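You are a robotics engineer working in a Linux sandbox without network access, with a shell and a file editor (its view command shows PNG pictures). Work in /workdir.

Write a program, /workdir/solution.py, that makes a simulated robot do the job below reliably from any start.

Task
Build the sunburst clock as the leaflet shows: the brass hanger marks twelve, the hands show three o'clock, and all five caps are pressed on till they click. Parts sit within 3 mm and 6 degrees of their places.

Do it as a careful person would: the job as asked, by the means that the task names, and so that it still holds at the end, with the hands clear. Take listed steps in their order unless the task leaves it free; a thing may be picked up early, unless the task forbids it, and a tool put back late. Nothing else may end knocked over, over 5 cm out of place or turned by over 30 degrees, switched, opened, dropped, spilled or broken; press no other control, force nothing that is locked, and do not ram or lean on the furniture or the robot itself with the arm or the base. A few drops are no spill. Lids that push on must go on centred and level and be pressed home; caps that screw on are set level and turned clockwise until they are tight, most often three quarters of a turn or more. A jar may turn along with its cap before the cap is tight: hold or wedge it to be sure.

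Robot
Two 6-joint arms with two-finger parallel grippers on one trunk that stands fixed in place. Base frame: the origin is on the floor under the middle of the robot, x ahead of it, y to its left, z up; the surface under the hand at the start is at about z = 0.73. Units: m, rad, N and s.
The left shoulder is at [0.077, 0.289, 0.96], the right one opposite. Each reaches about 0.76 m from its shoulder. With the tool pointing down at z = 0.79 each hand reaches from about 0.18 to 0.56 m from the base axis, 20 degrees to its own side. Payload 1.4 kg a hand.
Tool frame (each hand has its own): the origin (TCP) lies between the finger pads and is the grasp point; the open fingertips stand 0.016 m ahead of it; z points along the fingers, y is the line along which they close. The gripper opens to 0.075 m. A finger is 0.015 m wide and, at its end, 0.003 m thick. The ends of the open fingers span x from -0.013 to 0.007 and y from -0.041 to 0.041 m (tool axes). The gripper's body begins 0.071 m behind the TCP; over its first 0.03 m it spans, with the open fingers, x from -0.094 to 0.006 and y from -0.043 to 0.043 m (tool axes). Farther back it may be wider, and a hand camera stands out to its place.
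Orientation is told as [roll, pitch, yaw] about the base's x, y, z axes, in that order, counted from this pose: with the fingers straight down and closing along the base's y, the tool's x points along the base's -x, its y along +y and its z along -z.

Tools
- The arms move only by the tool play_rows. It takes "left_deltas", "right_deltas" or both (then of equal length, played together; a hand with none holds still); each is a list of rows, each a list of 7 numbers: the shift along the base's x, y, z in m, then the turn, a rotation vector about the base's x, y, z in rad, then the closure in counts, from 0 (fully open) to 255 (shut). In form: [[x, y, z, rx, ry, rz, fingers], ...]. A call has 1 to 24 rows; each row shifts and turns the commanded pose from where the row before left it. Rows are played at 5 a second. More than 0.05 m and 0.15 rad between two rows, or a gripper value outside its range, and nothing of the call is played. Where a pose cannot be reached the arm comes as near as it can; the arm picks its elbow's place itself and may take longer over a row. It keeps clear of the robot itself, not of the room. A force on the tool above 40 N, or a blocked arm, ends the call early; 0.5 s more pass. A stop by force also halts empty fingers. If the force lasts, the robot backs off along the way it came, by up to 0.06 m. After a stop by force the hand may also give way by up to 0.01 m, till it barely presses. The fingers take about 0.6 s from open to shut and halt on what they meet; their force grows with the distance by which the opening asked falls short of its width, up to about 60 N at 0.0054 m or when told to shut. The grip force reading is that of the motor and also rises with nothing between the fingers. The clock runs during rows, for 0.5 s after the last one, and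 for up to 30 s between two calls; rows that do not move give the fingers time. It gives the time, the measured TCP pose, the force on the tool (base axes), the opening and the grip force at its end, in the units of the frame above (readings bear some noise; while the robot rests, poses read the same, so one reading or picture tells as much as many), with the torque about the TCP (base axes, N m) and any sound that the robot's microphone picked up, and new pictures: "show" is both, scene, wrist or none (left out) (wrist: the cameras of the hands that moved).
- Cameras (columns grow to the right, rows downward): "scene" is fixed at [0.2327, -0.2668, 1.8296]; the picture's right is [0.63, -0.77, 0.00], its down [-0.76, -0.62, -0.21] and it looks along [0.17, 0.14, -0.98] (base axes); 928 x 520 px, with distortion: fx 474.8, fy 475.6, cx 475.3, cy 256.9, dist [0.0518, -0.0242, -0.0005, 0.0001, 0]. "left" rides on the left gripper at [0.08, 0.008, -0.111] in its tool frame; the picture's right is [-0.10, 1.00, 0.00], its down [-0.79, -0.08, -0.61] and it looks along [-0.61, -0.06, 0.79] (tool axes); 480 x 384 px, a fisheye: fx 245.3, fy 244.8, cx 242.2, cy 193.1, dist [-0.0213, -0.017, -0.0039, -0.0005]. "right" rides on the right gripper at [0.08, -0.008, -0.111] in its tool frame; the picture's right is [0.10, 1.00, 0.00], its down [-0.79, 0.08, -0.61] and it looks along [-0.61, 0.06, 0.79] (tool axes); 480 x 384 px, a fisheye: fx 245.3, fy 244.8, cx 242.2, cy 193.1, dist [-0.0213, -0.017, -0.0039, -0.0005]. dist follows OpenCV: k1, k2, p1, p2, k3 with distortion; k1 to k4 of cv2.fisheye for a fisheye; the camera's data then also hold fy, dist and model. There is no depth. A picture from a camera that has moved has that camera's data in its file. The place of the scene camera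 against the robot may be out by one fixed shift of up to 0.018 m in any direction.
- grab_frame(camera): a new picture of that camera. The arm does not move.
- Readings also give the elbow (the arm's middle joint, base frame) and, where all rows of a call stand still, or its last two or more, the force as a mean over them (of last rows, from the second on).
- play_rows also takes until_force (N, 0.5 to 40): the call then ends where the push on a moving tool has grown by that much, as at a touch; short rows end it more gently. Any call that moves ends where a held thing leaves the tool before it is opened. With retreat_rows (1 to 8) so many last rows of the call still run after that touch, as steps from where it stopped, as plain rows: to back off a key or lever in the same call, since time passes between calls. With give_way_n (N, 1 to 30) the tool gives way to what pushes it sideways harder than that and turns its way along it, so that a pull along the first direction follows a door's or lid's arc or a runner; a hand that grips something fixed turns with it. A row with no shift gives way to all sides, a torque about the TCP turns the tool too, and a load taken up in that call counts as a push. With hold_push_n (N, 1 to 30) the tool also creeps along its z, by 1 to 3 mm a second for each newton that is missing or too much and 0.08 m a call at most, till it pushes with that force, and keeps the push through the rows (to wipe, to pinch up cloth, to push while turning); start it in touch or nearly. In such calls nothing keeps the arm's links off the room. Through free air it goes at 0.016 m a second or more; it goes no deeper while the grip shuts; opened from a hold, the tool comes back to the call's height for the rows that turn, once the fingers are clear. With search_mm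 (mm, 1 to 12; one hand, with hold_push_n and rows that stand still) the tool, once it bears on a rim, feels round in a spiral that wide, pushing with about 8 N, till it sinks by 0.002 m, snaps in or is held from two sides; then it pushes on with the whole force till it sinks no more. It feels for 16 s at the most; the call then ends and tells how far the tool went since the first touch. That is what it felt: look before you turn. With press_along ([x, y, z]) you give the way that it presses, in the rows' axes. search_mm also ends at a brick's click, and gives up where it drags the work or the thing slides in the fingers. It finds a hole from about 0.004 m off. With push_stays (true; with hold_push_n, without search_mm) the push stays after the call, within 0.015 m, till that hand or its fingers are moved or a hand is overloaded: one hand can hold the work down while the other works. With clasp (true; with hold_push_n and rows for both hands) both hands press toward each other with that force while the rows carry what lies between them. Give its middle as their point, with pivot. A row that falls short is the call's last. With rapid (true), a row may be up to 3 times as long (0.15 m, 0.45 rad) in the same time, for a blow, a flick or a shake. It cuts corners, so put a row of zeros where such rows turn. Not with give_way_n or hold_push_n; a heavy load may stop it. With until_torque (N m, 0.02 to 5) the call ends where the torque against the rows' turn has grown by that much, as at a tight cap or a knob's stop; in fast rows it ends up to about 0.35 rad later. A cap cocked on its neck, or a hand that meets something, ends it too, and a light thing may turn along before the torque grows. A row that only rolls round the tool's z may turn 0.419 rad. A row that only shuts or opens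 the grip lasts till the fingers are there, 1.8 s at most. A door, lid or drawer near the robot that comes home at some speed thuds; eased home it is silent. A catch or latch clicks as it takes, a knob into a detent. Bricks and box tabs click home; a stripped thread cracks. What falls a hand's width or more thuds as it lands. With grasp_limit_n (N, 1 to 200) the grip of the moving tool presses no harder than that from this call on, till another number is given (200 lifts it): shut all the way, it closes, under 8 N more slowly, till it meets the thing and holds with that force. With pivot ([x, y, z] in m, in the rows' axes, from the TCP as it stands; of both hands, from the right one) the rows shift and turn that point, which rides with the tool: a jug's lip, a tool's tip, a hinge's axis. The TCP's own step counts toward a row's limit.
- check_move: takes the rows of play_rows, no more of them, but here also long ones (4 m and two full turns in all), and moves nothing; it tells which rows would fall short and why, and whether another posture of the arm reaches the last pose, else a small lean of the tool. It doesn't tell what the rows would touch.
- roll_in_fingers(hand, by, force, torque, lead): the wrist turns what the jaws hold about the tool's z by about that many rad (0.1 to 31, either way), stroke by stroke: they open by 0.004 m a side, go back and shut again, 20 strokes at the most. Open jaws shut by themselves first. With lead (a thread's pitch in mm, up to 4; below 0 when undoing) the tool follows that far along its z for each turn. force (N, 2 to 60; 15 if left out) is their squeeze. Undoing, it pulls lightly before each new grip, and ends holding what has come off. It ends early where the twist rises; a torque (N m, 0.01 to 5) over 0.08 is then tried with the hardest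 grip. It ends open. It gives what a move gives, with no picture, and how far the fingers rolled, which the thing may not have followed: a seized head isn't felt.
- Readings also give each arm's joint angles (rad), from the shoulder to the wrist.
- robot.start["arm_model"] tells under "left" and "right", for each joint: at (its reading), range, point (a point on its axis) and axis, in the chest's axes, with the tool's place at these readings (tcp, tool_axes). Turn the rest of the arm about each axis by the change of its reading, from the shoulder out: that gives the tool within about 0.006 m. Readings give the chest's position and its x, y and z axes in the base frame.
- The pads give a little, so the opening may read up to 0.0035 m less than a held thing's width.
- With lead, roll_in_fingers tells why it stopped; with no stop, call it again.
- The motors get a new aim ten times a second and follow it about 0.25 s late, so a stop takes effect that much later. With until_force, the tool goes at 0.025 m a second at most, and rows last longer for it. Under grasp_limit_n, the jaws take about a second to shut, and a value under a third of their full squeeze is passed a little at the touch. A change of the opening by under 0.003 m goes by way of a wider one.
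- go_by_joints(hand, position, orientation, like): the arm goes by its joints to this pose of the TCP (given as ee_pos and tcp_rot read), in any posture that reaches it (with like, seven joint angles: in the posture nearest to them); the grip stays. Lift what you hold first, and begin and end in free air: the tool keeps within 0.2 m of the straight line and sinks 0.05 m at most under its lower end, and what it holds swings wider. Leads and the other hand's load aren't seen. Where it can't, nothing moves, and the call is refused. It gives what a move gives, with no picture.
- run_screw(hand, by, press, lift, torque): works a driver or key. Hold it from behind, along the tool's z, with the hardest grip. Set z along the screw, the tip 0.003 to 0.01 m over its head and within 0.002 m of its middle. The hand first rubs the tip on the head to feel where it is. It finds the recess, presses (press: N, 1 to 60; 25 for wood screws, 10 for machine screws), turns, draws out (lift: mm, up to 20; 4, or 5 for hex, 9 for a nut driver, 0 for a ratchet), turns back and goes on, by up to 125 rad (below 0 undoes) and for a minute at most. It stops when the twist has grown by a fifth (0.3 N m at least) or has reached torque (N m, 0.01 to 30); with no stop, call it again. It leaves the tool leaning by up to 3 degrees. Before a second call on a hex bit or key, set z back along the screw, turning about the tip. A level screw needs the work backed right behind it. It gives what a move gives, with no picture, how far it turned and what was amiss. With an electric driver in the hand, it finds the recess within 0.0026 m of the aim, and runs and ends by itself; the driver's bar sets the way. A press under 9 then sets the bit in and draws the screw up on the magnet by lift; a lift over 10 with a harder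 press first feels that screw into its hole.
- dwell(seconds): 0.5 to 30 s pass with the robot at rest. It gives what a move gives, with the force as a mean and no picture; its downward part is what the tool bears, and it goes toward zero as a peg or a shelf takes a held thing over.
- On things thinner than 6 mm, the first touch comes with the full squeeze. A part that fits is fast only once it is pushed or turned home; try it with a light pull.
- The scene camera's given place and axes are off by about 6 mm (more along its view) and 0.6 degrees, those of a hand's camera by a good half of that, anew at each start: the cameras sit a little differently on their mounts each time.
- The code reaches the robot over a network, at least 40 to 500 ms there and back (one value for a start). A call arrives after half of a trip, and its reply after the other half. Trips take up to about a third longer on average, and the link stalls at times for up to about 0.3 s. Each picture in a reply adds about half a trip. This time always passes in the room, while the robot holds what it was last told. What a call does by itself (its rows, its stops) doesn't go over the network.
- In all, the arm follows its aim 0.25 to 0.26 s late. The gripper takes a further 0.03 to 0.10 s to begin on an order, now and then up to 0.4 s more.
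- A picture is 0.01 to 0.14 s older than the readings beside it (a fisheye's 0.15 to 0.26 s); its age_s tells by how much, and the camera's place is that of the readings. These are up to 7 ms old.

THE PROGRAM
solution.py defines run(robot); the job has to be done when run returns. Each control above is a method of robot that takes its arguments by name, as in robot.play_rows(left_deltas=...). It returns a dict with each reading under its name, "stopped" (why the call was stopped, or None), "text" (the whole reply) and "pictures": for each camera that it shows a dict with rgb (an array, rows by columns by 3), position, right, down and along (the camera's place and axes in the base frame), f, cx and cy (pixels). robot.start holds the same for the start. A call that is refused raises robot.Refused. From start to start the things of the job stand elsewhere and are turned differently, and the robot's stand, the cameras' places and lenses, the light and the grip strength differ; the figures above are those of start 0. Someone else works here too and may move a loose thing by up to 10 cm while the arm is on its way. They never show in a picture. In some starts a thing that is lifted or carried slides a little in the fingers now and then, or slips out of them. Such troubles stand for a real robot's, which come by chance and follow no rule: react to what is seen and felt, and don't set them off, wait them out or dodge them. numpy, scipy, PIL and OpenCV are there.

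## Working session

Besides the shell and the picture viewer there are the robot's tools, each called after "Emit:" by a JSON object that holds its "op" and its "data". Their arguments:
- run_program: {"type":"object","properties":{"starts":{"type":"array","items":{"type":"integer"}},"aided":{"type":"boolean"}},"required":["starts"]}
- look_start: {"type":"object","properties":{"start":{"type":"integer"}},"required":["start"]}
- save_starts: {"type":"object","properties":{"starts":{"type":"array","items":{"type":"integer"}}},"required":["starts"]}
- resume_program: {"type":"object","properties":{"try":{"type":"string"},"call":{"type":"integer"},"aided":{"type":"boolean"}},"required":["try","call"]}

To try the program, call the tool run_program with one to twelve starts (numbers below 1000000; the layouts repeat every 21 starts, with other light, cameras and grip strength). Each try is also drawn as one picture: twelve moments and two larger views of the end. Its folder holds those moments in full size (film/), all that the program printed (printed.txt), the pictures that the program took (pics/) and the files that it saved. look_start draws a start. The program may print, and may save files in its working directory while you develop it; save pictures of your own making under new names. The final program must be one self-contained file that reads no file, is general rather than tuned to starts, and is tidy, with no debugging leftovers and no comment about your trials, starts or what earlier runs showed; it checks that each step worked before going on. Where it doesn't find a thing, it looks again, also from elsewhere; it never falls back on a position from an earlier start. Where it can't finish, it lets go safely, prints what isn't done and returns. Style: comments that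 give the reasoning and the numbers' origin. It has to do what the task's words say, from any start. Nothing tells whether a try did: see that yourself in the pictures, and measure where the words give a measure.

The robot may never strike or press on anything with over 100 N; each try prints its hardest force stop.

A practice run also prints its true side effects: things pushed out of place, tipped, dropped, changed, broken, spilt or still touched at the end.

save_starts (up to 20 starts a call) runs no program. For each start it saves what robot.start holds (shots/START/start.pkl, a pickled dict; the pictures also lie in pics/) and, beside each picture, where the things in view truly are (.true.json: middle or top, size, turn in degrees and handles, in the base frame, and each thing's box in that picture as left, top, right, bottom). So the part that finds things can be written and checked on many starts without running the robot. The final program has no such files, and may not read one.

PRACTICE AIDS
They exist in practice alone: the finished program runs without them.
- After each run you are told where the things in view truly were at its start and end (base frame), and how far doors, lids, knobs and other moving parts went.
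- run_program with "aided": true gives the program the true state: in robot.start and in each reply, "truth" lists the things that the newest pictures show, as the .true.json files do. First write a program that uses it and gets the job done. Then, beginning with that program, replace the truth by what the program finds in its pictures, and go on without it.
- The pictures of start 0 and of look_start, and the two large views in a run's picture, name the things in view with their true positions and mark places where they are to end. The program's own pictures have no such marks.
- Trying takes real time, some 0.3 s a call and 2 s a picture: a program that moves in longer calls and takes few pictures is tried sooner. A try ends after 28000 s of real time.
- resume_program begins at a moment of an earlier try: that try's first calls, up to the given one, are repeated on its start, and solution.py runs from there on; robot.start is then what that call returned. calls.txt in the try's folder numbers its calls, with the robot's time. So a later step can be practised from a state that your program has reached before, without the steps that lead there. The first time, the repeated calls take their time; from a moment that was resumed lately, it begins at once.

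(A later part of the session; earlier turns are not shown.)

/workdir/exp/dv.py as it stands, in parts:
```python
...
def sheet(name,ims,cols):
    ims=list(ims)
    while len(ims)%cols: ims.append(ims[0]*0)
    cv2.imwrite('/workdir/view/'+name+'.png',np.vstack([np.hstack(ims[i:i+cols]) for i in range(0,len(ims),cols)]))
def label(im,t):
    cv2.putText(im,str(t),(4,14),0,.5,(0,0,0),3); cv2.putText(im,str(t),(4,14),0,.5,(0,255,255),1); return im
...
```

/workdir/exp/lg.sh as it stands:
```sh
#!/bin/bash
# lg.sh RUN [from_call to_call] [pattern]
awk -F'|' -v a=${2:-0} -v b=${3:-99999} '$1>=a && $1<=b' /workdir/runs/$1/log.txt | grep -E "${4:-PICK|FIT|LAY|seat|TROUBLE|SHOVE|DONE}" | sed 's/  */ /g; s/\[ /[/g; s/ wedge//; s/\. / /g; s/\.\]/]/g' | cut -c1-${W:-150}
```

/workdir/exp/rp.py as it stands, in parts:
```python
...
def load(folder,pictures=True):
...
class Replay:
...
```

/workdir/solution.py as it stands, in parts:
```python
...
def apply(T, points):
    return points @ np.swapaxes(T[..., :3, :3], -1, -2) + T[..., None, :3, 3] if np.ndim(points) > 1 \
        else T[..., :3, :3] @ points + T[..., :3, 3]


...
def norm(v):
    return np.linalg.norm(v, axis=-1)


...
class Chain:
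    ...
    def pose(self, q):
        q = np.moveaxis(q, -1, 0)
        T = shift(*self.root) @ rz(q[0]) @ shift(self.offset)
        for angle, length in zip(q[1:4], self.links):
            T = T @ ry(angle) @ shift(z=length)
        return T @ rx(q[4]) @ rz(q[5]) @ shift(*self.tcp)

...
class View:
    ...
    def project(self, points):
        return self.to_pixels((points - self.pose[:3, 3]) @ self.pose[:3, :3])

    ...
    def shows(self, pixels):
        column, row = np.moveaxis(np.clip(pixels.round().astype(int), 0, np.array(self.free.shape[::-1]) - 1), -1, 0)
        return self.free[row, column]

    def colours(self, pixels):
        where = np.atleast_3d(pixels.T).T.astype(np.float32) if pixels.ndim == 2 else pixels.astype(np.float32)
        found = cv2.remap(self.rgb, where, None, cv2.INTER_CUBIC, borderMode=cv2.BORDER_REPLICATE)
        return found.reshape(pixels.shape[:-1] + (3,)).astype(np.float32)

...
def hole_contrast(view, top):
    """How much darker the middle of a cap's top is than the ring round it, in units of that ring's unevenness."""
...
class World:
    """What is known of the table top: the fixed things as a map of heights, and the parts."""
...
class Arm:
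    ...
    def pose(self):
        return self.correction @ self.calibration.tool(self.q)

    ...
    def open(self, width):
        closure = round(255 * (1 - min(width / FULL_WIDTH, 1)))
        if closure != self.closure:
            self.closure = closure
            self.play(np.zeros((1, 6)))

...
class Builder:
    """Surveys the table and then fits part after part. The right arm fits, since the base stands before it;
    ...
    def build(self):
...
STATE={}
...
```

```bash
cd /workdir; cat src/50_world.py
```

```text
# ---------------------------------------------------------------- the table top as a map

CELL = 2 * MM
MAP_CORNER = np.array([0.12, -0.88])
MAP = np.stack(np.mgrid[:380, :660], -1) * CELL + MAP_CORNER  # the middle of each cell


def cells(points):
    index = np.clip(((points[..., :2] - MAP_CORNER) / CELL + 0.5).astype(int), 0, np.array(MAP.shape[:2]) - 1)
    return index[..., 0], index[..., 1]


def window(points, margin):
    """The part of the map round some points."""
    low, high = cells(points.min(0) - margin), cells(points.max(0) + margin)
    return slice(low[0], high[0] + 1), slice(low[1], high[1] + 1)


def disc(radius):
    return cv2.getStructuringElement(cv2.MORPH_ELLIPSE, (2 * round(radius / CELL) + 1,) * 2)


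def paint(heights, shape, pose):
    """Raises a map of heights to the top of a shape."""
    area = window(apply(pose, np.vstack(shape.solids)), CELL)
    top = shape.moved(pose).top(MAP[area].reshape(-1, 2))
    heights[area] = np.maximum(heights[area], top.reshape(heights[area].shape))


def resting_poses(kind, pose, heights):
    """How a part can lie near a place: on the facet of the ground's hull that is under its middle.

    Close to a step the middle may be on either side, so the facets 8 mm round it count as well.
    """
    level = shift(*pose[:2, 3]) @ rz(heading(pose))
    ground = np.c_[kind.footprint, heights[cells(apply(level, at_height(kind.footprint, 0)))]]
    planes = ConvexHull(np.vstack([ground, np.r_[kind.middle, 0]])).equations
    planes = planes[planes[:, 2] > 0.5]
    poses = []
    for point in kind.middle + np.vstack([(0, 0), circle(min(8 * MM, kind.radius / 3), 6)]) if len(planes) else []:
        z = -(planes[:, :2] @ point + planes[:, 3]) / planes[:, 2]
        normal, along = planes[z.argmin(), :3], np.cross((0, 1, 0), planes[z.argmin(), :3])
        tilted = shift(*point, z.min())
        tilted[:3, :3] = np.c_[unit(along), np.cross(normal, unit(along)), normal]
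        tilted = level @ tilted @ shift(*-point)
        if all(norm(tilted[:3, 2] - other[:3, 2]) > 3 * DEG for other in poses):
            poses.append(tilted)
    return poses


# ---------------------------------------------------------------- finding things

# Tints and their spread, as those of the kinds; shadows spread the brightness.
SURROUNDINGS = {"board": ((0, 0, -0.1), (0.035, 0.03, 0.3)), "table": ((0.17, -0.19, 0.08), (0.03, 0.035, 0.2)),
                "base": ((0.24, -0.30, 0), (0.04, 0.05, 0.3)), "paper": ((0.06, -0.03, 0.2), (0.035, 0.04, 0.2)),
                "gleam": ((0.2, -0.75, 0.1), (0.05, 0.12, 0.25))}


def likeness(colours):
    """For colours relative to the board's, the probability of each kind's tint and of each of the surroundings."""
    level = np.log(np.maximum(colours, 0) + 0.03).astype(np.float32)
    tint = np.stack([level[..., 0] - level[..., 1], level[..., 2] - level[..., 1], level[..., 1] - 0.03])
    density = {}
    for name, (mean, sigma) in {**SURROUNDINGS, **{kind: kind.tint for kind in KINDS if kind is not MINUTE_HAND}}.items():
        distance = sum(((part - m) / s) ** 2 for part, m, s in zip(tint, mean, sigma))
        density[name] = (1 + distance / 6) ** -4.5 * float(1e-4 / np.prod(sigma))
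    total = sum(density.values()) + 2e-4
    density[MINUTE_HAND] = density[HOUR_HAND]
    density[CAP] = density[CAP] + density.pop("gleam")
    # In bright light maple is as pale as table or paper, or burns out to the board's hue.
    density["pale"] = density[MAPLE] + density["table"] + density["paper"] + density["board"] * (colours[..., 1] > 1.25)
    return {name: value / total for name, value in density.items()}


def mosaic(views, heights):
    """The colours on a surface as seen from above, each cell mostly from the view that is nearest and steepest."""
    colours, total = np.zeros(MAP.shape[:2] + (3,), np.float32), np.full(MAP.shape[:2], 1e-9, np.float32)
    for view in views:
        area = window(view.pose[None, :3, 3], 0.42)
        points = np.dstack([MAP[area], heights[area]])
        sight, pixels = view.pose[:3, 3] - points, view.project(points)
        steepness = sight[..., 2] / norm(sight)
        weight = view.shows(pixels) * (steepness > 0.45) * steepness ** 8 / norm(sight) ** 4
        colours[area] += weight[..., None] * view.colours(pixels) / view.white
        total[area] += weight
    return colours / total[..., None], total > 1e-6


def match_outline(kind, share, allowed, least=0.27):
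    """Level poses at which a map of a kind's likeness is high inside the kind's outline and low just outside."""
    hints = (cv2.blur(share, (3, 3) if kind.radius < 0.02 else (5, 5)) > least) & allowed
    count, labels = cv2.connectedComponents(cv2.dilate(hints.astype(np.uint8), disc(8 * MM)))
    half = int(kind.radius / CELL) + 5
    turns = [0.0] if kind.is_round else np.arange(0, 360, 10) * DEG
    templates = []
    for turn in turns:
        inside = np.zeros((2 * half + 1,) * 2, np.float32)
        inside[tuple(((kind.footprint - kind.middle) @ rz(turn)[:2, :2].T / CELL + half).round().astype(int).T)] = 1
        ring = cv2.dilate(inside, disc(8 * MM)) - cv2.dilate(inside, disc(2 * MM))
        templates.append(inside / inside.sum() - ring / ring.sum())
    found = []
    for label in range(1, count):
        blob = labels == label
        if (hints & blob).sum() * CELL ** 2 < 0.2 * len(kind.footprint) * (1.5 * MM) ** 2:
            continue
        area = window(MAP[blob], kind.radius / 2)
        scores = np.array([cv2.filter2D(share[area], -1, template, borderType=cv2.BORDER_REPLICATE)
                           for template in templates]) * (blob & allowed)[area]
        while scores.max() > least:
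            turn, i, j = np.unravel_index(scores.argmax(), scores.shape)
            found.append((scores.max(), shift(*MAP[area][i, j]) @ rz(turns[turn]) @ shift(*-kind.middle)))
            scores[:, norm(MAP[area] - MAP[area][i, j]) < max(0.55 * kind.radius, 11 * MM)] = 0
    return found


def side_contrast(view, pose):
    """How much brighter a wedge's top is than what lies beside it (as a logarithm), on the side where that is least."""
    radius = np.linspace(25, 95, 15) * MM
    contrasts = []
    for side in (1, -1):
        inner, outer = (view.project(apply(pose, at_height(np.c_[radius - PIN_CIRCLE, side * (wedge_half_width(radius) + by)], WEDGE_THICK)))
                        for by in (-2.5 * MM, 2.5 * MM))
        ratio = (view.colours(inner)[:, 2].clip(0) + 8) / (view.colours(outer)[:, 2].clip(0) + 8)
        shown = view.shows(inner) & view.shows(outer)
        contrasts += [np.log(np.median(ratio[shown]))] if shown.sum() > 3 else []
    return min(contrasts, default=1)


def outline_of(mask, smallest):
    """The convex hull of the largest patch of a mask, once everything thinner than `smallest` is gone."""
    opened = cv2.morphologyEx(mask.astype(np.uint8), cv2.MORPH_OPEN, disc(smallest / 2))
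    count, labels, sizes, _ = cv2.connectedComponentsWithStats(cv2.dilate(opened, disc(smallest)))
    hull = np.zeros(mask.shape, np.uint8)
    if count > 1:
        patch = (labels == 1 + sizes[1:, cv2.CC_STAT_AREA].argmax()) * opened
        cv2.fillConvexPoly(hull, cv2.convexHull(cv2.findNonZero(patch)), 1)
    return hull > 0


def hole_contrast(view, top):
    """How much darker the middle of a cap's top is than the ring round it, in units of that ring's unevenness."""
    middles = top + at_height(np.mgrid[-2:3, -2:3].reshape(2, -1).T * 0.75 * MM, 0)[:, None]
    ring, hole = (np.log(view.colours(view.project(middles + at_height(points, 0))).mean(-1).clip(0) + 8)
                  for points in (circle(5.2 * MM, 16), np.vstack([circle(2 * MM, 8), circle(MM, 4)])))
    level = np.median(ring, 1, keepdims=True)
    return (np.percentile(level - hole, 70, axis=1) / (abs(ring - level).mean(1) + 0.05)).max()


class Part:
    def __init__(self, kind, pose, quality=1.0):
        self.kind, self.pose, self.quality = kind, pose, quality
        self.fitted = self.is_home = self.doubted = False  # done with; heard or felt to be down; wouldn't go on its pin
        self.moves, self.tried = 0, []  # how often it was laid out, and the grasps tried since

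    @property
    def middle(self):
        return apply(self.pose, np.r_[self.kind.middle, self.kind.height / 2])

    def overlap(self, other):
        """The share of this part's volume that another part claims too."""
        inner = apply(inverse(other.pose) @ self.pose, self.kind.tops[::3] * (1, 1, 0.5))
        return ((other.kind.shape.top(inner[:, :2]) > inner[:, 2]) & (inner[:, 2] > -MM)).mean()


class World:
    """What is known of the table top: the fixed things as a map of heights, and the parts."""

    def __init__(self, board):
        self.board = self.clock = board
        self.parts, self.former, self.seats = [], [], []
        self.block_bonus = dict.fromkeys(HANDS, 0.15)  # a hand is most likely on its block till it has been gripped
        local = apply(inverse(board), at_height(MAP.reshape(-1, 2), 0)).reshape(MAP.shape[:2] + (3,))
        self.board_depth, self.base_distance = board_depth(local), norm(local[..., :2])
        self.ground = np.where(self.board_depth > 0, BOARD_TOP, TABLE)
        for radius, height in ((BASE_RADIUS, RIM_TOP), (RIM_RADIUS, FLOOR)):
            self.ground[self.base_distance < radius] = BOARD_TOP + height
        self.fixed, self.in_play = self.ground.copy(), np.ones(MAP.shape[:2], bool)
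        self.unexplained = ~self.in_play  # ground that doesn't look bare, though no part is known there
        self.landmarks = board_shape() + base_shape()

    def white(self, views):
        """The board's colour as one camera sees it; all tints are relative to it."""
        colours, seen = mosaic(views, self.ground)
        return np.median(colours[seen & (self.board_depth > 0.01) & (self.base_distance > 0.14)], 0)

    def learn_surroundings(self, views):
        """Finds the table's outline, the leaflet, the cloth, and the hanger that marks twelve."""
        colours, seen = mosaic(views, self.ground)
        share = {name: value * seen for name, value in likeness(colours).items()}
        table = outline_of((share["table"] + share[MAPLE] > 0.5) | (self.board_depth > 0), 0.03)
        leaflet = outline_of((share["paper"] > 0.7) & (MAP[..., 0] > self.board[0, 3] + 0.2), 0.012)
        # The cloth has the colour of brass, but is wider than any cap.
        yellow = cv2.morphologyEx((share[CAP] > 0.4).astype(np.uint8), cv2.MORPH_CLOSE, disc(2 * MM))
        cloth = cv2.morphologyEx(cv2.morphologyEx(yellow, cv2.MORPH_OPEN, disc(10 * MM)), cv2.MORPH_CLOSE, disc(0.04)) > 0
        # The leaflet leans back by 32 degrees from its foot; 1.8 is a little steeper.
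        self.fixed += np.minimum(1.8 * CELL * np.cumsum(leaflet, 0), 0.26) + 0.01 * leaflet + 0.03 * cloth
        for turn in np.arange(45, 360, 90) * DEG:
            paint(self.fixed, CLEAT, self.board @ rz(turn))
        # The tall and short pins tell the clock's angle up to a quarter turn, and the hanger tells the quarter.
        pins, prior = pins_shape(), spread([0.7 * MM] * 3, [0.1 * DEG] * 2, 3 * DEG)
        nearest = sorted(views, key=lambda view: -len(view.outline(pins, self.board)[0]) / norm(view.pose[:3, 3] - self.board[:3, 3]))[:6]
        trials = [[fit_edges(view, pins, self.board @ rz(turn), prior, [(self.landmarks, self.board)]) for view in nearest]
                  for turn in np.arange(0, 90, 6) * DEG]
        fits = max(trials, key=lambda fits: np.average([fit.support for fit in fits], weights=[fit.count + 1 for fit in fits]))
        quarters = self.board @ rz(np.median([heading(inverse(self.board) @ fit.pose) for fit in fits]) + np.arange(4) * np.pi / 2)
        self.clock = quarters[share[CAP][cells(apply(quarters, at_height(circle(3 * MM, 8) + (0.126, 0), 0)))].sum(1).argmax()]
        self.landmarks += pins.moved(inverse(self.board) @ self.clock)
        for thing in [base_shape()] + [prism(circle(2.5 * MM, 8), FLOOR, SHORT_PIN if hour % 3 else TALL_PIN)
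                                       .moved(hour_frame(hour) @ shift(PIN_CIRCLE)) for hour in range(12)]:
            paint(self.fixed, thing, self.clock)
        hanger = norm(MAP - apply(self.clock, np.array([0.123, 0, 0]))[:2]) < 0.016
        self.in_play = table & ~leaflet & ~cloth & ~hanger & (self.board_depth > -0.3)
        plain = np.where(self.board_depth > 0, share["board"] * (colours[..., 1] < 1.25), share["table"] + share["base"] + share[MAPLE]) > 0.3
        self.unexplained = cv2.morphologyEx((~plain & seen).astype(np.uint8), cv2.MORPH_OPEN, disc(4 * MM)) > 0

    def on_base(self, part):
        return self.base_distance[cells(part.middle)] < BASE_RADIUS

    def heights(self, without=()):
        heights = self.fixed.copy()
        for part in self.parts:
            if part not in without:
                paint(heights, part.kind.shape, part.pose)
        return heights

    def blockers(self, point, without=()):
        """What may hide something at a point."""
        return [(part.kind.shape, part.pose) for part in self.parts if part not in without
                and norm(part.middle - point) < 0.14] + [(self.landmarks, self.board)]

    def clearest(self, views, kind, pose):
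        """The views, the best for seeing a part first."""
        def worth(view):
            outline = apply(pose, at_height(kind.footprint[::7], kind.height))
            sight = view.pose[:3, 3] - pose[:3, 3]
            return view.shows(view.project(outline)).mean() ** 3 * sight[2] / norm(sight) ** 3
        return sorted(views, key=worth, reverse=True)

    def locate(self, kind, pose, view, sigma, without=()):
        """The part of a kind that lies near a pose, with a quality from 0 to 1: its edges' support, if its tint is right.
        Seen at a slant a top may gleam in any colour, so the tint counts little for a part that is known already."""
        distance = self.base_distance[cells(pose[:3, 3])]
        ground = self.ground if distance > 0.16 else self.heights(without)
        if kind.upright is CAP and distance > BASE_RADIUS:
            ground = np.minimum(self.ground, BOARD_TOP)  # it is too small to lean on the base
        blockers = self.blockers(pose[:3, 3], without)
        for sigma in (sigma, 1.5 * MM):
            # A cap is too small for its size in the picture to tell its height.
            prior = spread([sigma] * 2, (0.5 if kind.upright is CAP else 1.2) * MM, [1.5 * DEG] * 2, 1e-4 if kind.is_round else sigma / kind.radius)
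            poses = resting_poses(kind, pose, ground)
            starts = [(lying, 0) for lying in poses]
            # On its pin a part lies lower than the map of heights allows; that is likelier than lying askew on top.
            starts += [(seat @ rz(heading(pose) - heading(seat)), 0.1) for other, seat in self.seats
                       if other is kind and norm(seat[:2, 3] - pose[:2, 3]) < 8 * MM]
            if kind in HANDS:
                starts += [(shift(*pose[:2, 3], self.ground[cells(pose[:3, 3])] + BLOCK) @ rz(heading(pose)), self.block_bonus[kind])]
            fits = [(fit_edges(view, kind.shape, lying, prior, blockers), bonus) for lying, bonus in starts]
            fit = max(fits, key=lambda item: item[0].support + item[1], default=[Fit(pose, prior, 0.0, 0)])[0]
            pose = fit.pose
        known = any(part in self.parts for part in without)
        quality = fit.support * np.clip((self.tinted(kind, pose, view) or 0) / 0.5, 0.8 * known, 1)
        # Of a black hand only the silhouette shows, which is three quarters of its edges.
        if kind in HANDS:
            quality *= 1.3
        # The table can be as pale as maple, and the board's edge and a shadow make half a wedge's outline.
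        if kind is MAPLE:
            quality *= np.clip(side_contrast(view, pose) / 0.12, 0.45, 1)
        return Part(kind, pose, quality)

    def locate_askew(self, part, view):
        """A part that has fallen onto pins or other parts may lie at any tilt. So free a fit always scores a little higher."""
        kind, blockers, fits = part.kind, self.blockers(part.middle, [part]), []
        starts = [part.pose] + resting_poses(kind, part.pose, self.ground)[:1] + resting_poses(kind, part.pose, self.heights([part]))[:2]
        for pose in [shift(*step) @ start for start in starts for step in np.vstack([(0, 0), circle(8 * MM, 5)])]:
            for sigma in (4 * MM, 2 * MM):
                fit = fit_edges(view, kind.shape, pose, spread([sigma] * 3, [sigma / kind.radius] * 3), blockers)
                pose = fit.pose
            fits.append(fit)
        fit = max(fits, key=lambda fit: fit.support)
        return Part(kind, fit.pose, (fit.support - 0.09) * min((self.tinted(kind, fit.pose, view) or 0) / 0.5, 1))

    def relocate(self, part, view):
        """A known part as a view shows it. Its place is searched more widely, and a cap is tried in every posture."""
        found = [self.locate(part.kind, part.pose, view, 2.5 * MM, [part])]
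        if found[0].quality < 0.62 and (found[0].quality > 0.15 or part in self.parts):
            middle = shift(*part.middle)
            motions = [shift(*step) for step in circle(5 * MM, 5)]
            if found[0].quality < 0.4 and part in self.parts:
                motions += [shift(*step) for step in circle(11 * MM, 7)]
                motions += [middle @ rz(turn * DEG) @ inverse(middle) for turn in (-24, -12, 12, 24) if not part.kind.is_round]
            found += [self.locate(part.kind, motion @ part.pose, view, 2.5 * MM, [part]) for motion in motions]
        best = max(found, key=lambda seen: seen.quality - 8 * norm(seen.middle - part.middle))
        if best.quality < 0.55 and part.kind in WEDGES + [ROSETTE] and (part in self.parts or self.on_base(part)):
            best = max(best, self.locate_askew(part, view), key=lambda seen: seen.quality)
        if part.kind.upright is CAP and best.quality > 0.3:
            centre = shift(*best.middle[:2], part.pose[2, 3]) @ rz(heading(part.pose))
            others = [(kind, turn) for kind in CAP.postures for turn in ([0] if kind.is_round else np.arange(8) * np.pi / 4)]
            found = [best] + [self.locate(kind, centre @ rz(turn), view, 1.5 * MM, [part]) for kind, turn in others]
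            trace("   postures", best.middle * 1e3, np.array([seen.quality * 100 for seen in found]))  #DBG
            # An upturned cap's edges are faint, but its hole tells it. A cap rarely lies on its side, unless it was laid so.
            hole = max(hole_contrast(view, apply(seen.pose, np.r_[0, 0, CAP.height])) for seen in found[1:3])
            bonus = {CAP: 0.09 - 0.06 * part.doubted, UPTURNED_CAP: 0.13 + hole / 40, LYING_CAP: 0.16 * (part.kind is LYING_CAP)}
            trace("   hole", hole)  #DBG
            best = max(found, key=lambda seen: seen.quality + bonus[seen.kind])
            # From afar or at a slant the postures look alike, so only a plain difference counts.
            sight = view.pose[:3, 3] - best.middle
            is_plain = best.quality > found[0].quality + 0.25 or best.kind is UPTURNED_CAP and hole > 8
            if best.kind is not part.kind and not is_plain and (norm(sight) > 0.2 or sight[2] < 0.62 * norm(sight)):
                best = Part(part.kind, shift(*(best.middle - part.middle)[:2]) @ part.pose, best.quality)
        return best

    def clash(self, part, without=None):
        """True if a part seems to lie where another one is, or right over a fitted one of its kind."""
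        return any(max(part.overlap(other), other.overlap(part)) > 0.3
                   or other.fitted and other.kind is part.kind.upright and norm((other.middle - part.middle)[:2]) < 14 * MM
                   for other in self.parts if other is not without and norm(other.middle - part.middle) < 0.1)

    def forget(self, part):
        if part in self.parts:
            self.parts.remove(part)
            self.former.append(part)

    def forget_moved(self, view, blockers):
        """Drops the loose parts whose places are plainly empty in a view."""
        eye = view.pose[:3, 3]
        for part in [part for part in self.parts if not part.fitted]:
            sight = eye - part.middle
            if norm(sight) < 0.3 and sight[2] > 0.6 * norm(sight) and part.kind.upright is not CAP:
                share = self.tinted(part.kind, part.pose, view, 0.9)
                hidden = any(shape.hides(apply(inverse(place), eye), apply(inverse(place), part.middle[None]))[0]
                             for shape, place in blockers + self.blockers(part.middle, [part]))
                if share is not None and share < 0.15 and not hidden and self.locate(part.kind, part.pose, view, 2.5 * MM, [part]).quality < 0.4:
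                    trace("   gone", part.kind.name, part.middle * 1e3)  #DBG
                    self.forget(part)

    def tinted(self, kind, pose, view, least=0.4):
        """The share of a part's top that has the right tint, or None if too little of it is in the picture."""
        pixels = view.project(apply(pose, kind.tops[::3]))
        shown = view.shows(pixels)
        if shown.mean() < least:
            return None
        share = likeness(view.colours(pixels[shown]) / view.white)
        return share["pale" if kind is MAPLE else kind.upright].mean()

    def missing(self, kind):
        return kind.count - sum(part.kind.upright is kind for part in self.parts)

    def search(self, views, least, everywhere=False):
        """Adds the parts that aren't known yet, as far as these views show them with the least quality."""
        surface = self.ground.copy()
        for part in self.parts:
            if part.fitted:
                paint(surface, part.kind.shape, part.pose)
        colours, seen = mosaic(views, surface + 0.01)
        share = likeness(colours)
        # Maple is told from the table by being brighter than its surroundings.
        brighter = cv2.morphologyEx(np.log(np.maximum(colours[..., 2], 0.03)), cv2.MORPH_TOPHAT, disc(24 * MM))
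        share[MAPLE] = share["pale"] * np.clip(brighter / 0.25 - 0.2, 0, 1)
        # Highlights and reflections eat into a cap's brass.
        share[CAP] = np.maximum(share[CAP], 0.7 * cv2.dilate(share[CAP], disc(2 * MM)))
        found = []
        for kind in filter(self.missing, KINDS):
            taken = np.zeros(surface.shape)
            for part in self.parts:
                if part.kind.tint is kind.tint:
                    paint(taken, part.kind.shape, part.pose)
            open_ground = seen & self.in_play & (cv2.dilate(taken, disc(2 * MM)) == 0)
            # The base is full of shapes and colours like the parts', so it is searched only for what was lost near it.
            lost = [part for part in self.former if part.kind.upright is kind and part not in self.parts]
            if not everywhere and all(self.base_distance[cells(part.middle)] > 0.19 for part in lost):
                open_ground &= self.base_distance > 0.135
            matches = match_outline(kind, share[kind].astype(np.float32), open_ground)
            # Sunlit patches of the table give many hints of maple.
            for _, pose in sorted(matches, key=lambda match: -match[0])[:self.missing(kind) + (12 if kind is MAPLE else 4)]:
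                trace("   match", kind.name, pose[:2, 3] * 1e3, _)  #DBG
                pose[2, 3] = surface[cells(pose[:3, 3])]
                parts = [self.relocate(Part(kind, pose), view) for view in self.clearest(views, kind, pose)[:2]]
                found.append(max(parts, key=lambda part: part.quality + 0.2 * (part is parts[0])))
                found[-1].quality = np.mean([part.quality for part in parts])
                # The fit slides from a cap to one that touches it, so the map tells their places better.
                if kind is CAP and any(score > 0.55 and 13 * MM < norm((other - pose)[:2, 3]) < 20 * MM for score, other in matches):
                    found[-1].pose = shift(*(pose - found[-1].pose)[:2, 3]) @ found[-1].pose
        for part in sorted(found, key=lambda part: -part.quality):
            trace("   found", part.kind.name, part.middle * 1e3, round(part.quality, 2), self.clash(part))  #DBG
            if part.quality > least and self.missing(part.kind.upright) and not self.clash(part):
                self.parts.append(part)
                self.unexplained &= norm(MAP - part.middle[:2]) > part.kind.radius + 0.012
                # What has been tried on a part still counts when it is found again.
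                for old in self.former:
                    if old.kind.upright is part.kind.upright and norm(old.middle - part.middle) < 0.015:
                        part.tried, part.moves, part.doubted = old.tried, old.moves, old.doubted
```

```bash
cd /workdir; W=140 exp/lg.sh 025_start232 228 330 "PICK|LAY|TROUBLE|SHOVE|DONE|FIT|gripped|found|load"; W=140 exp/lg.sh 025_start232 417 448 "found|gone"; cd exp; export OMP_NUM_THREADS=1; cat calls.py | head -20; cat rl.py; cat dv.py | head -70
```

```text
229|385 load 0.67 0.67 87 [0.7 0 -0.2 0.1 0 1.6]
229|385 FIT maple at 7 0.44
232|392 load 0.78 0.78 87 [0.6 -0.1 -0.1 -0.1 -0.2 1.4]
237|400 load 0.7 0.7 87 [0.4 -0 -0 -0.2 -0.4 1.5]
242|408 load 0.81 0.81 87 [0.7 -0 -0.1 -0.1 0 1.5]
245|412 load 0.79 0.79 87 [0.7 -0 -0.1 -0.2 0.1 1.5]
258|431 DONE maple at 7 [0 0 0 0 0 0]
258|431 PICK maple [529 256.3 740.2] left cost 4.89 risk 0.19 lean 7.0 turn 0.0 z 1.5 w 46.0 60.0
268|449 gripped 46.1 [-0.8 -0.6 3.2]
270|451 load 0.63 0.63 90 [-0.1 0.1 -0 0.1 -1.2 0 ]
270|451 LAY maple [440 20 739] cost 3.68 onward 1.88 spare 19.93
272|456 load 0.71 0.71 90 [-0 0.2 0 -0.3 -0.3 0 ]
276|462 PICK maple [439.7 20.9 745.5] right cost 2.6 risk 1.5 direct fine lean 4.0 turn 0.0 z 8.0 w 43.0 57.0
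285|483 gripped 42.5 [0 0 0.6]
287|485 load 0.78 0.78 87 [-0.2 0 -0 0.3 0.2 0 ]
287|485 FIT maple at 4 0.63
288|489 TROUBLE the right arm stopped: stopped in row 15 (right hand): the held thing left the tool; the commanded pose is now the measured 
292|492 found maple [787.8 62.9 735.4] 0.39 False
292|492 found maple [820.7 7.2 736 ] 0.37 False
292|492 found maple [750.8 3.5 736.7] 0.33 False
292|492 found maple [870.7 46 736.9] 0.31 False
292|492 found maple [792.8 -48.5 735.6] 0.15 False
292|492 found maple [845.7 100.9 736.5] 0.15 False
292|492 found maple [638.9 118.5 740.7] 0.11 False
292|492 found maple [399.8 -298.1 766 ] 0.1 False
292|492 found maple [872.1 102.3 736.2] 0.08 False
292|492 found maple [824.8 -39.2 736.3] 0.08 False
292|492 found maple [678.9 -242.7 736.6] 0.07 False
292|492 found maple [700.8 -258.8 736.1] 0.06 False
292|492 found maple [650.7 145.7 742.2] 0.06 False
294|497 found maple [380.3 -394.6 745.7] 0.57 False
294|497 found maple [269.4 12.2 736.9] 0.28 False
294|497 found maple [639.4 -214.1 742.4] 0.26 False
294|497 found maple [707.2 -81.7 736 ] 0.14 False
294|497 found maple [307.8 -148.2 740.5] 0.14 False
294|497 found maple [708.5 -328.7 736.1] 0.13 False
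294|497 found maple [698.9 -244.5 736.9] 0.11 False
294|497 found maple [709 -363.3 736.2] 0.11 False
294|497 found maple [709.4 -387.6 736.8] 0.1 False
294|497 found maple [684.9 -103.5 735.2] 0.09 False
294|497 found maple [606.8 192.6 745.2] 0.08 True
294|497 found maple [663.9 -111.4 741.6] 0.07 False
294|497 found maple [292.1 -126.6 740.2] 0.06 False
294|497 PICK maple [515.8 -589 744.4] right cost 6.31 risk 2.31 lean 45.0 turn 10.0 z 1.5 w 45.4 59.4
297|504 PICK maple [698.3 129.8 736.7] left cost 6.49 risk 1.79 lean 45.0 turn -10.0 z 1.5 w 45.4 59.4
307|525 gripped 45.1 [-2 0.1 -0 ]
309|528 load 0.14 0.6 95 [-1.5 -0.9 -0.8 -7 -1.1 -4.8]
309|528 LAY maple [440 20 739] cost 3.59 onward 1.86 spare 19.93
311|533 load 0.55 0.55 98 [-0.2 -0.1 0.1 0.8 -0.5 -1 ]
315|539 PICK maple [440.9 19.6 745.5] right cost 2.59 risk 1.49 direct fine lean 4.0 turn 0.0 z 8.0 w 43.0 57.0
325|563 gripped 43.7 [-1.3 -0.3 1.2]
327|565 load 0.74 0.74 88 [-0.8 0.2 -0 0.2 0.4 -0.3]
327|565 FIT maple at 4 0.62
330|572 load 0.83 0.83 87 [1.5 0.6 0.1 0.6 1 -3.9]
439|770 found maple [410.5 -252.1 771.4] 0.23 True
439|770 found maple [344 -421.2 745.2] 0.21 False
439|770 found maple [276.3 -505.9 736 ] 0.13 False
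439|770 found maple [308.2 -332.2 739.7] 0.13 False
439|770 found maple [354.7 -593.1 744.8] 0.12 False
439|770 found maple [402.6 -263.1 784.3] 0.12 False
439|770 found maple [450.3 -462.6 745.6] 0.08 False
439|770 found maple [307.5 -362.3 736.9] 0.07 False
439|770 found maple [317.1 -273.7 742.4] 0.07 False
439|770 found maple [300.7 -402.5 736.5] 0.06 False
439|770 found maple [405.7 -428 745.4] 0.06 False
439|770 found maple [429.6 -440.9 745.9] 0.05 False
439|770 found maple [314.9 -305.4 742.9] 0.04 False
441|775 found maple [396.7 -166.4 780.3] 0.64 False
441|775 found maple [558.8 -173.4 772.2] 0.46 False
441|775 found maple [465.6 -681.9 736 ] 0.43 False
441|775 found maple [343 -532.9 744.6] 0.41 False
441|775 found maple [377.6 -682.7 735.9] 0.36 False
441|775 found maple [271.2 -669.1 735.4] 0.26 False
441|775 found maple [533.5 -49.9 743.5] 0.22 False
441|775 found maple [348.9 -693.5 736.1] 0.21 False
441|775 found maple [287.8 -682.6 735.9] 0.17 False
441|775 found maple [612.3 -136.7 745.2] 0.17 False
441|775 found maple [595.5 -111.2 744.9] 0.15 False
441|775 found maple [479.2 -93 782.6] 0.11 False
441|775 found maple [291.1 -10.9 740.5] 0.09 False
444|783 found maple [524.3 -41.3 744.7] 0.65 False
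444|783 found maple [531.3 -13.4 745.4] 0.24 True
444|783 found maple [308.9 -113.2 741.9] 0.21 False
444|783 found maple [343.4 -220.2 762.2] 0.13 False
444|783 found maple [626.5 0.6 747.2] 0.13 False
444|783 found maple [632.9 -31.2 745 ] 0.12 False
444|783 found maple [344.5 -247.8 748.7] 0.11 False
444|783 found maple [285.2 -397 737 ] 0.1 False
444|783 found maple [506.9 -58.6 761.2] 0.08 False
444|783 found maple [314 -71.1 743.1] 0.06 False
444|783 found maple [298.3 -141.4 741.3] 0.06 False
444|783 found maple [324.6 -23.6 746.2] 0.06 False
import sys,rp,numpy as np
np.set_printoptions(precision=1,suppress=True,linewidth=200)
L=rp.load('/workdir/runs/'+sys.argv[1],False); side=sys.argv[4] if len(sys.argv)>4 else 'right'
for i in range(int(sys.argv[2]),int(sys.argv[3])+1):
    n,k,r=L[i]
    if not isinstance(r,dict): print(i,n,r[:80]); continue
    if side+'_ee_pos' not in r: continue
    rows=np.array(k.get(side+'_deltas',[[0]*7]))
    print(i,n[:5],len(rows),'d',rows[:,:3].sum(0)*1e3,'c',rows[-1,6],'pos',np.array(r[side+'_ee_pos'])*1e3,'rot',np.degrees(r[side+'_tcp_rot']).round(0),'F',np.round(r[side+'_ft_force'],0),'w %.1f'%(r[side+'_width']*1e3),str(r.get('heard') or '')[:30],(r['stopped'] or '')[:40])
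# rl.py RUN last_call [calls to pickle...] : replays a run with its own solution; prints failed looks; pickles (builder, view) at the given looks
import sys,os,importlib.util,pickle,numpy as np,cv2,rp
cv2.setNumThreads(1)
run,last=sys.argv[1],int(sys.argv[2]); keep=set(map(int,sys.argv[3:]))
spec=importlib.util.spec_from_file_location('solution',f'/workdir/runs/{run}/solution.py'); S=importlib.util.module_from_spec(spec); sys.modules['solution']=S; spec.loader.exec_module(S)
R=rp.Replay('/workdir/runs/'+run); S.STATE['robot']=R; R.L=R.L[:last+1]
fe=S.fit_edges; got=[]
def fit_edges(view,shape,pose,cov,*a,**k):
    f=fe(view,shape,pose,cov,*a,**k); got.append((f,pose,cov)); del got[:-1]; return f
S.fit_edges=fit_edges
learn=S.Calibration.learn
def learn2(self,view,shape,place,blockers=()):
    if R.calls in keep:
        arms=B.arms; robots=[a.robot for a in arms]
        for a in arms: a.robot=None
        t,B.tables=B.tables,None
        pickle.dump((B,view,blockers),open(f'/tmp/st/{run}_{R.calls}.pkl','wb')); B.tables=t
        for a,r in zip(arms,robots): a.robot=r
    r=learn(self,view,shape,place,blockers); f,p,c=got[-1]; s=S.difference(f.pose,p)
    if r is None and R.calls>46 and f.count>0:
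        T=self.tool(view.q); print(run[9:],R.calls,'n',f.count,'sup %.2f chi %d'%(f.support,s@np.linalg.solve(c,s)),(S.difference(p@S.inverse(f.pose)@T,T)*S.SC).round(1),'at',(T[:3,3]*1e3).round(),'load' if B.load else '',flush=True)
    return r
S.Calibration.learn=learn2; S.print=lambda *a,**k:0
B=S.Builder(R)
try: B.build()
except (rp.End,SystemExit) as e: print(run,'end',R.calls,e)
import sys,os; sys.path[:0]=['/workdir','/workdir/exp']
from solution import *
import rp,pickle,time
np.set_printoptions(precision=2,suppress=True,linewidth=190)
def reading(d,side):
    r=d[side+'_tcp_rot']; return shift(*d[side+'_ee_pos'])@rz(r[2])@ry(r[1])@rx(r[0])@DOWN
def campose(p):
    u,_,vt=np.linalg.svd(np.array([p['right'],p['down'],p['along']],float).T); T=shift(*p['position']); T[:3,:3]=u@vt; return T
def draw(view,items,sc=3,mask=True,blockers=(),gamma=1):
    im=cv2.resize(np.ascontiguousarray(view.rgb[:,:,::-1]),None,fx=sc,fy=sc,interpolation=cv2.INTER_CUBIC)
    if gamma!=1: im=(255*(im/255.)**gamma).astype(np.uint8)
    if mask:
        m=cv2.resize(view.free.astype(np.uint8),None,fx=sc,fy=sc,interpolation=cv2.INTER_NEAREST)
        im[m!=cv2.erode(m,np.ones((3,3)))]=(255,0,255)
    for sh,T in items:
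        for u in view.outline(sh,T,blockers)[1]: cv2.circle(im,tuple(np.round(((u+.5)*sc-.5)*8).astype(int).tolist()),7,(0,255,0),-1,cv2.LINE_AA,3)
    return im
def crop(im,view,point,half,sc):
    u=(view.project(np.array(point))*sc).astype(int); im=cv2.copyMakeBorder(im,half,half,half,half,0); u=np.clip(u,0,[im.shape[1]-2*half,im.shape[0]-2*half])
    return im[u[1]:u[1]+2*half,u[0]:u[0]+2*half].copy()
def sheet(name,ims,cols):
    ims=list(ims)
    while len(ims)%cols: ims.append(ims[0]*0)
    cv2.imwrite('/workdir/view/'+name+'.png',np.vstack([np.hstack(ims[i:i+cols]) for i in range(0,len(ims),cols)]))
def label(im,t):
    cv2.putText(im,str(t),(4,14),0,.5,(0,0,0),3); cv2.putText(im,str(t),(4,14),0,.5,(0,255,255),1); return im
LM=board_shape()+base_shape()+pins_shape()
np.set_printoptions(precision=2,suppress=True,linewidth=190)
def views(folder,side='right',n0=6):
    L=rp.load('/workdir/runs/'+folder); st=L[0][2]
    class Rb: start=st
    R=Arm(Rb,side); cal=R.calibration; V=[]; last=st; way=np.zeros(6); prev=R.q
    for i,(n,k,r) in enumerate(L):
        if isinstance(r,str): continue
        if n=='grab_frame':
            if side not in r['pictures']: continue
            v=View(r['pictures'][side],R.q,R.width); v.i=i; v.way=way; V.append(v); v.truth=r.get('truth')
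        elif side+'_ee_pos' in r: R.take(r); way=np.clip(way+(R.q-prev)/(.12*DEG),-1,1); prev=R.q
    cal.learn_mount(V[:n0])
    for v in V: v.mask_gripper(cal.mount)
    s=int(folder.split('start')[-1])%21; d={10:(0,-.1),12:(0,-.05),18:(-.05,-.1)}.get(s,(0,0)); board=shift(.463+d[0],-.19+d[1],BOARD_TOP)
    rough_calibration(cal,V[:n0],board)
    for p in range(2):
        cal.covariance=cal.basis@cal.basis.T; F=[cal.learn(v,LM,board,[(LM,board)]) for v in V[:n0]]
    for v in V[n0:]: cal.predict(v)
    return L,R,V,board
def ortho(v,T,xr,yr,res):
    x,y=np.meshgrid(np.arange(*xr,res),np.arange(*yr,res)); P=apply(T,np.stack([x,y,0*x],-1).reshape(-1,3)*MM)
    return v.colours(v.project(P).reshape(x.shape+(2,))).clip(0,255).astype(np.uint8)[:,:,::-1].copy()
def plot(series,xr,yr,title='',size=(480,360),lines=False,gx=None,gy=None):
    im=np.full((size[1],size[0],3),255,np.uint8); cols=[(200,0,0),(0,0,220),(0,150,0),(200,0,200),(0,160,200),(90,90,90),(200,160,0),(0,0,0)]
    P=lambda x,y:(int((x-xr[0])/(xr[1]-xr[0])*size[0]),int((yr[1]-y)/(yr[1]-yr[0])*size[1]))
    for x in gx if gx is not None else np.linspace(*xr,9): cv2.line(im,P(x,yr[0]),P(x,yr[1]),(220,220,220)); cv2.putText(im,'%.3g'%x,(P(x,0)[0]+2,size[1]-4),0,.35,(0,0,0))
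    for y in gy if gy is not None else np.linspace(*yr,9): cv2.line(im,P(xr[0],y),P(xr[1],y),(220,220,220)); cv2.putText(im,'%.3g'%y,(2,P(0,y)[1]-2),0,.35,(0,0,0))
    for k,(X,Y) in enumerate(series):
        pts=[P(x,y) for x,y in zip(X,np.clip(Y,*yr))]
        for p in pts: cv2.circle(im,p,2,cols[k%8],-1)
        if lines: cv2.polylines(im,[np.array(pts)],False,cols[k%8])
    cv2.putText(im,title,(50,14),0,.5,(0,0,0)); cv2.rectangle(im,(0,0),(size[0]-1,size[1]-1),(0,0,0)); return im
```

```bash
cd /workdir/exp; cat > hc.py <<'E'
# hc.py RUN: hole contrast of wedges at every confirm / load look
import sys,os,importlib.util,pickle,numpy as np,cv2,rp
cv2.setNumThreads(1)
run=sys.argv[1]
spec=importlib.util.spec_from_file_location('solution',f'/workdir/runs/{run}/solution.py'); S=importlib.util.module_from_spec(spec); sys.modules['solution']=S; spec.loader.exec_module(S)
R=rp.Replay('/workdir/runs/'+run); S.STATE['robot']=R
out=[]
def note(tag,view,kind,pose,q):
    if kind not in S.WEDGES: return
    top=S.apply(pose,np.r_[0,0,S.WEDGE_THICK]); x,y=np.meshgrid(np.arange(-12,12,.4),np.arange(-12,12,.4))
    P=S.apply(pose,np.stack([x,y,0*x+13.05],-1).reshape(-1,3)*1e-3); px=view.project(P)
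    out.append(dict(run=run,call=R.calls,tag=tag,kind=kind.name,q=q,h=S.hole_contrast(view,top),shown=view.shows(px).reshape(x.shape),im=view.colours(px.reshape(x.shape+(2,))).astype(np.float32),dist=np.linalg.norm(view.pose[:3,3]-top)))
ml=S.Builder.measure_load
def ml2(self,arm,view):
    ml(self,arm,view); note('load',view,self.load.kind,arm.pose@self.load.in_hand,1)
S.Builder.measure_load=ml2
rel=S.World.relocate
def rel2(self,part,view):
    r=rel(self,part,view)
    if sys._getframe(1).f_code.co_name=='confirm': note('seen',view,r.kind,r.pose,r.quality)
    return r
S.World.relocate=rel2; S.print=lambda *a,**k:0
B=S.Builder(R)
adv=S.Builder.advance
def adv2(self,kind,goals):
    if kind is S.CAP: raise SystemExit
    return adv(self,kind,goals)
S.Builder.advance=adv2
try: B.build()
except (rp.End,SystemExit) as e: print(run,'end',R.calls,e)
pickle.dump(out,open(f'/tmp/st/hc_{run}.pkl','wb'))
E
mkdir -p /tmp/st; export OMP_NUM_THREADS=1; time (for n in 232 222 223 225 227 229 231 233; do echo 025_start$n; done | xargs -P2 -n1 python3 hc.py)
cat > /tmp/w.py <<'E'
import sys; sys.path.insert(0,'/workdir/exp')
import rp,numpy as np
for n in (223,226,229,231):
    L=rp.load('/workdir/runs/025_start%d'%n,False); o=[]
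    for i,(nm,k,r) in enumerate(L[:-4]):
        if k.get('grasp_limit_n')==15 and isinstance(r,dict):
            o.append('/'.join('%.1f'%(x[2]['right_width']*1e3) for x in L[i:i+4] if isinstance(x[2],dict) and 'right_width' in x[2] and x[1].get('right_deltas',[[142]*7])[-1][6]==142))
    print(n,' '.join(o))
E
python3 /tmp/w.py
```

```text
025_start222 end 734 
025_start232 end 866 time
025_start223 end 811 
025_start225 end 686 
025_start227 end 726 
025_start231 end 773 
025_start229 end 902 
025_start233 end 656 
223 33.1/33.1 33.5/33.5 34.3/32.8/32.8 33.9/33.9 33.9/33.9 34.7/33.1/33.1 34.3/32.8/32.8 33.9/33.9 34.7/34.7/34.7 33.1/33.1 34.3/33.1/33.1 35.1/34.7/33.5 34.3/34.3 37.8/33.5/33.5 34.7/34.7/33.1 35.1/33.9/33.9 33.1/33.1 33.9/33.9
226 33.5/33.5 35.5/33.8 34.8/35.0 33.5/33.5 34.3/34.3/34.0 33.5/33.5 35.7/34.0/34.0 33.0/33.0 33.8/33.8 34.0/33.8 35.5/35.2/33.8 34.8/33.5/33.5 33.8/33.8 34.0/34.0
229 35.0/33.7/33.7 33.0/33.0 34.7/33.0/33.0 33.3/33.3 33.3/33.3 33.3/33.3 35.6/34.7/33.0 34.7/33.3/33.3 35.0/38.0/33.7 35.3/35.3 35.0/33.3/33.3 38.3/34.0/34.0 33.0/33.0 33.3/33.3 33.3/33.3 38.0/33.3/33.3 35.0/34.3/37.3 34.7/33.7 35.3/38.0/34.7 35.0/33.3/33.3 35.0/33.7/33.7 35.3/34.0/34.0
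231 33.7/33.7 34.7/33.0/33.0 34.3/32.7/32.7 33.7/33.7 34.3/34.3/34.0 35.0/33.3/33.3 34.7/33.3/33.3 38.3/33.0/33.0 33.3/33.3 34.3/33.7 35.6/34.0/34.0 33.7/33.7 34.3/34.3/33.7 34.0/34.0 33.3/33.3 34.3/33.7/33.7 33.0/33.0 35.0/37.6/33.7 34.7/34.0/34.0 33.0/33.0
real	2m14.911s
user	4m2.510s
sys	0m5.010s
```

```bash
cd /workdir/exp; cat > hc2.py <<'E'
import pickle,glob,numpy as np,cv2
from dv import sheet,label
D=[d for f in sorted(glob.glob('/tmp/st/hc_*.pkl')) for d in pickle.load(open(f,'rb'))]
for d in D: d['up']=d['run'].endswith('232') and d['call']>=448 and d['kind'].startswith('maple') and d['q']>.3 and d['call'] not in(691,)
for k in('padauk','maple','walnut'):
  for tag in('seen','load'):
    for up in(0,1):
        h=np.array([d['h'] for d in D if d['kind'].startswith(k) and d['tag']==tag and d['up']==up and d['q']>.3 and d['shown'][20:40,20:40].all()])
        if len(h): print(k,tag,up,len(h),np.percentile(h,[0,1,5,25,50,75,95,99,100]).round(1), 'hidden',sum(not d['shown'][20:40,20:40].all() for d in D if d['kind'].startswith(k) and d['tag']==tag and d['up']==up))
ims=[]
def add(ds):
    for d in ds:
        im=cv2.resize((d['im'].clip(0,255)*(.5+.5*d['shown'][...,None])).astype(np.uint8)[:,:,::-1].copy(),None,fx=2.4,fy=2.4); ims.append(label(im,'%s %d %s %.1f'%(d['run'][-2:],d['call'],d['tag'][0],d['h'])))
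N=[d for d in D if not d['kind'].startswith('padauk') and d['q']>.3]
add(sorted([d for d in N if not d['up']],key=lambda d:-d['h'])[:20]); add(sorted([d for d in N if d['up']],key=lambda d:d['h'])[:10])
add([d for d in D if d['kind'].startswith('padauk') and d['tag']=='seen'][::5][:10])
sheet('m',ims,10)
E
python3 hc2.py
```

```text
padauk seen 0 105 [ 0.2  0.2  0.5  1.8 13.9 17.8 23.3 27.2 29. ] hidden 3
padauk load 0 197 [ 0.3  0.4  3.7 13.3 17.9 21.5 28.7 30.6 32.2] hidden 0
maple seen 0 64 [0.1 0.1 0.1 0.2 0.3 0.5 0.7 0.7 0.8] hidden 2
maple seen 1 18 [ 9.3  9.4  9.8 11.4 13.3 14.6 16.3 19.3 20.1] hidden 0
maple load 0 239 [-0.   0.   0.1  0.2  0.3  0.5  0.8  1.   1.1] hidden 0
maple load 1 55 [ 0.1  0.2  0.3  8.8 10.6 12.1 13.3 18.  23.2] hidden 0
walnut seen 0 53 [0.1 0.1 0.2 0.3 0.4 0.6 0.8 1.  1. ] hidden 1
walnut load 0 290 [0.1 0.1 0.2 0.3 0.5 0.6 1.  1.2 1.5] hidden 0
```

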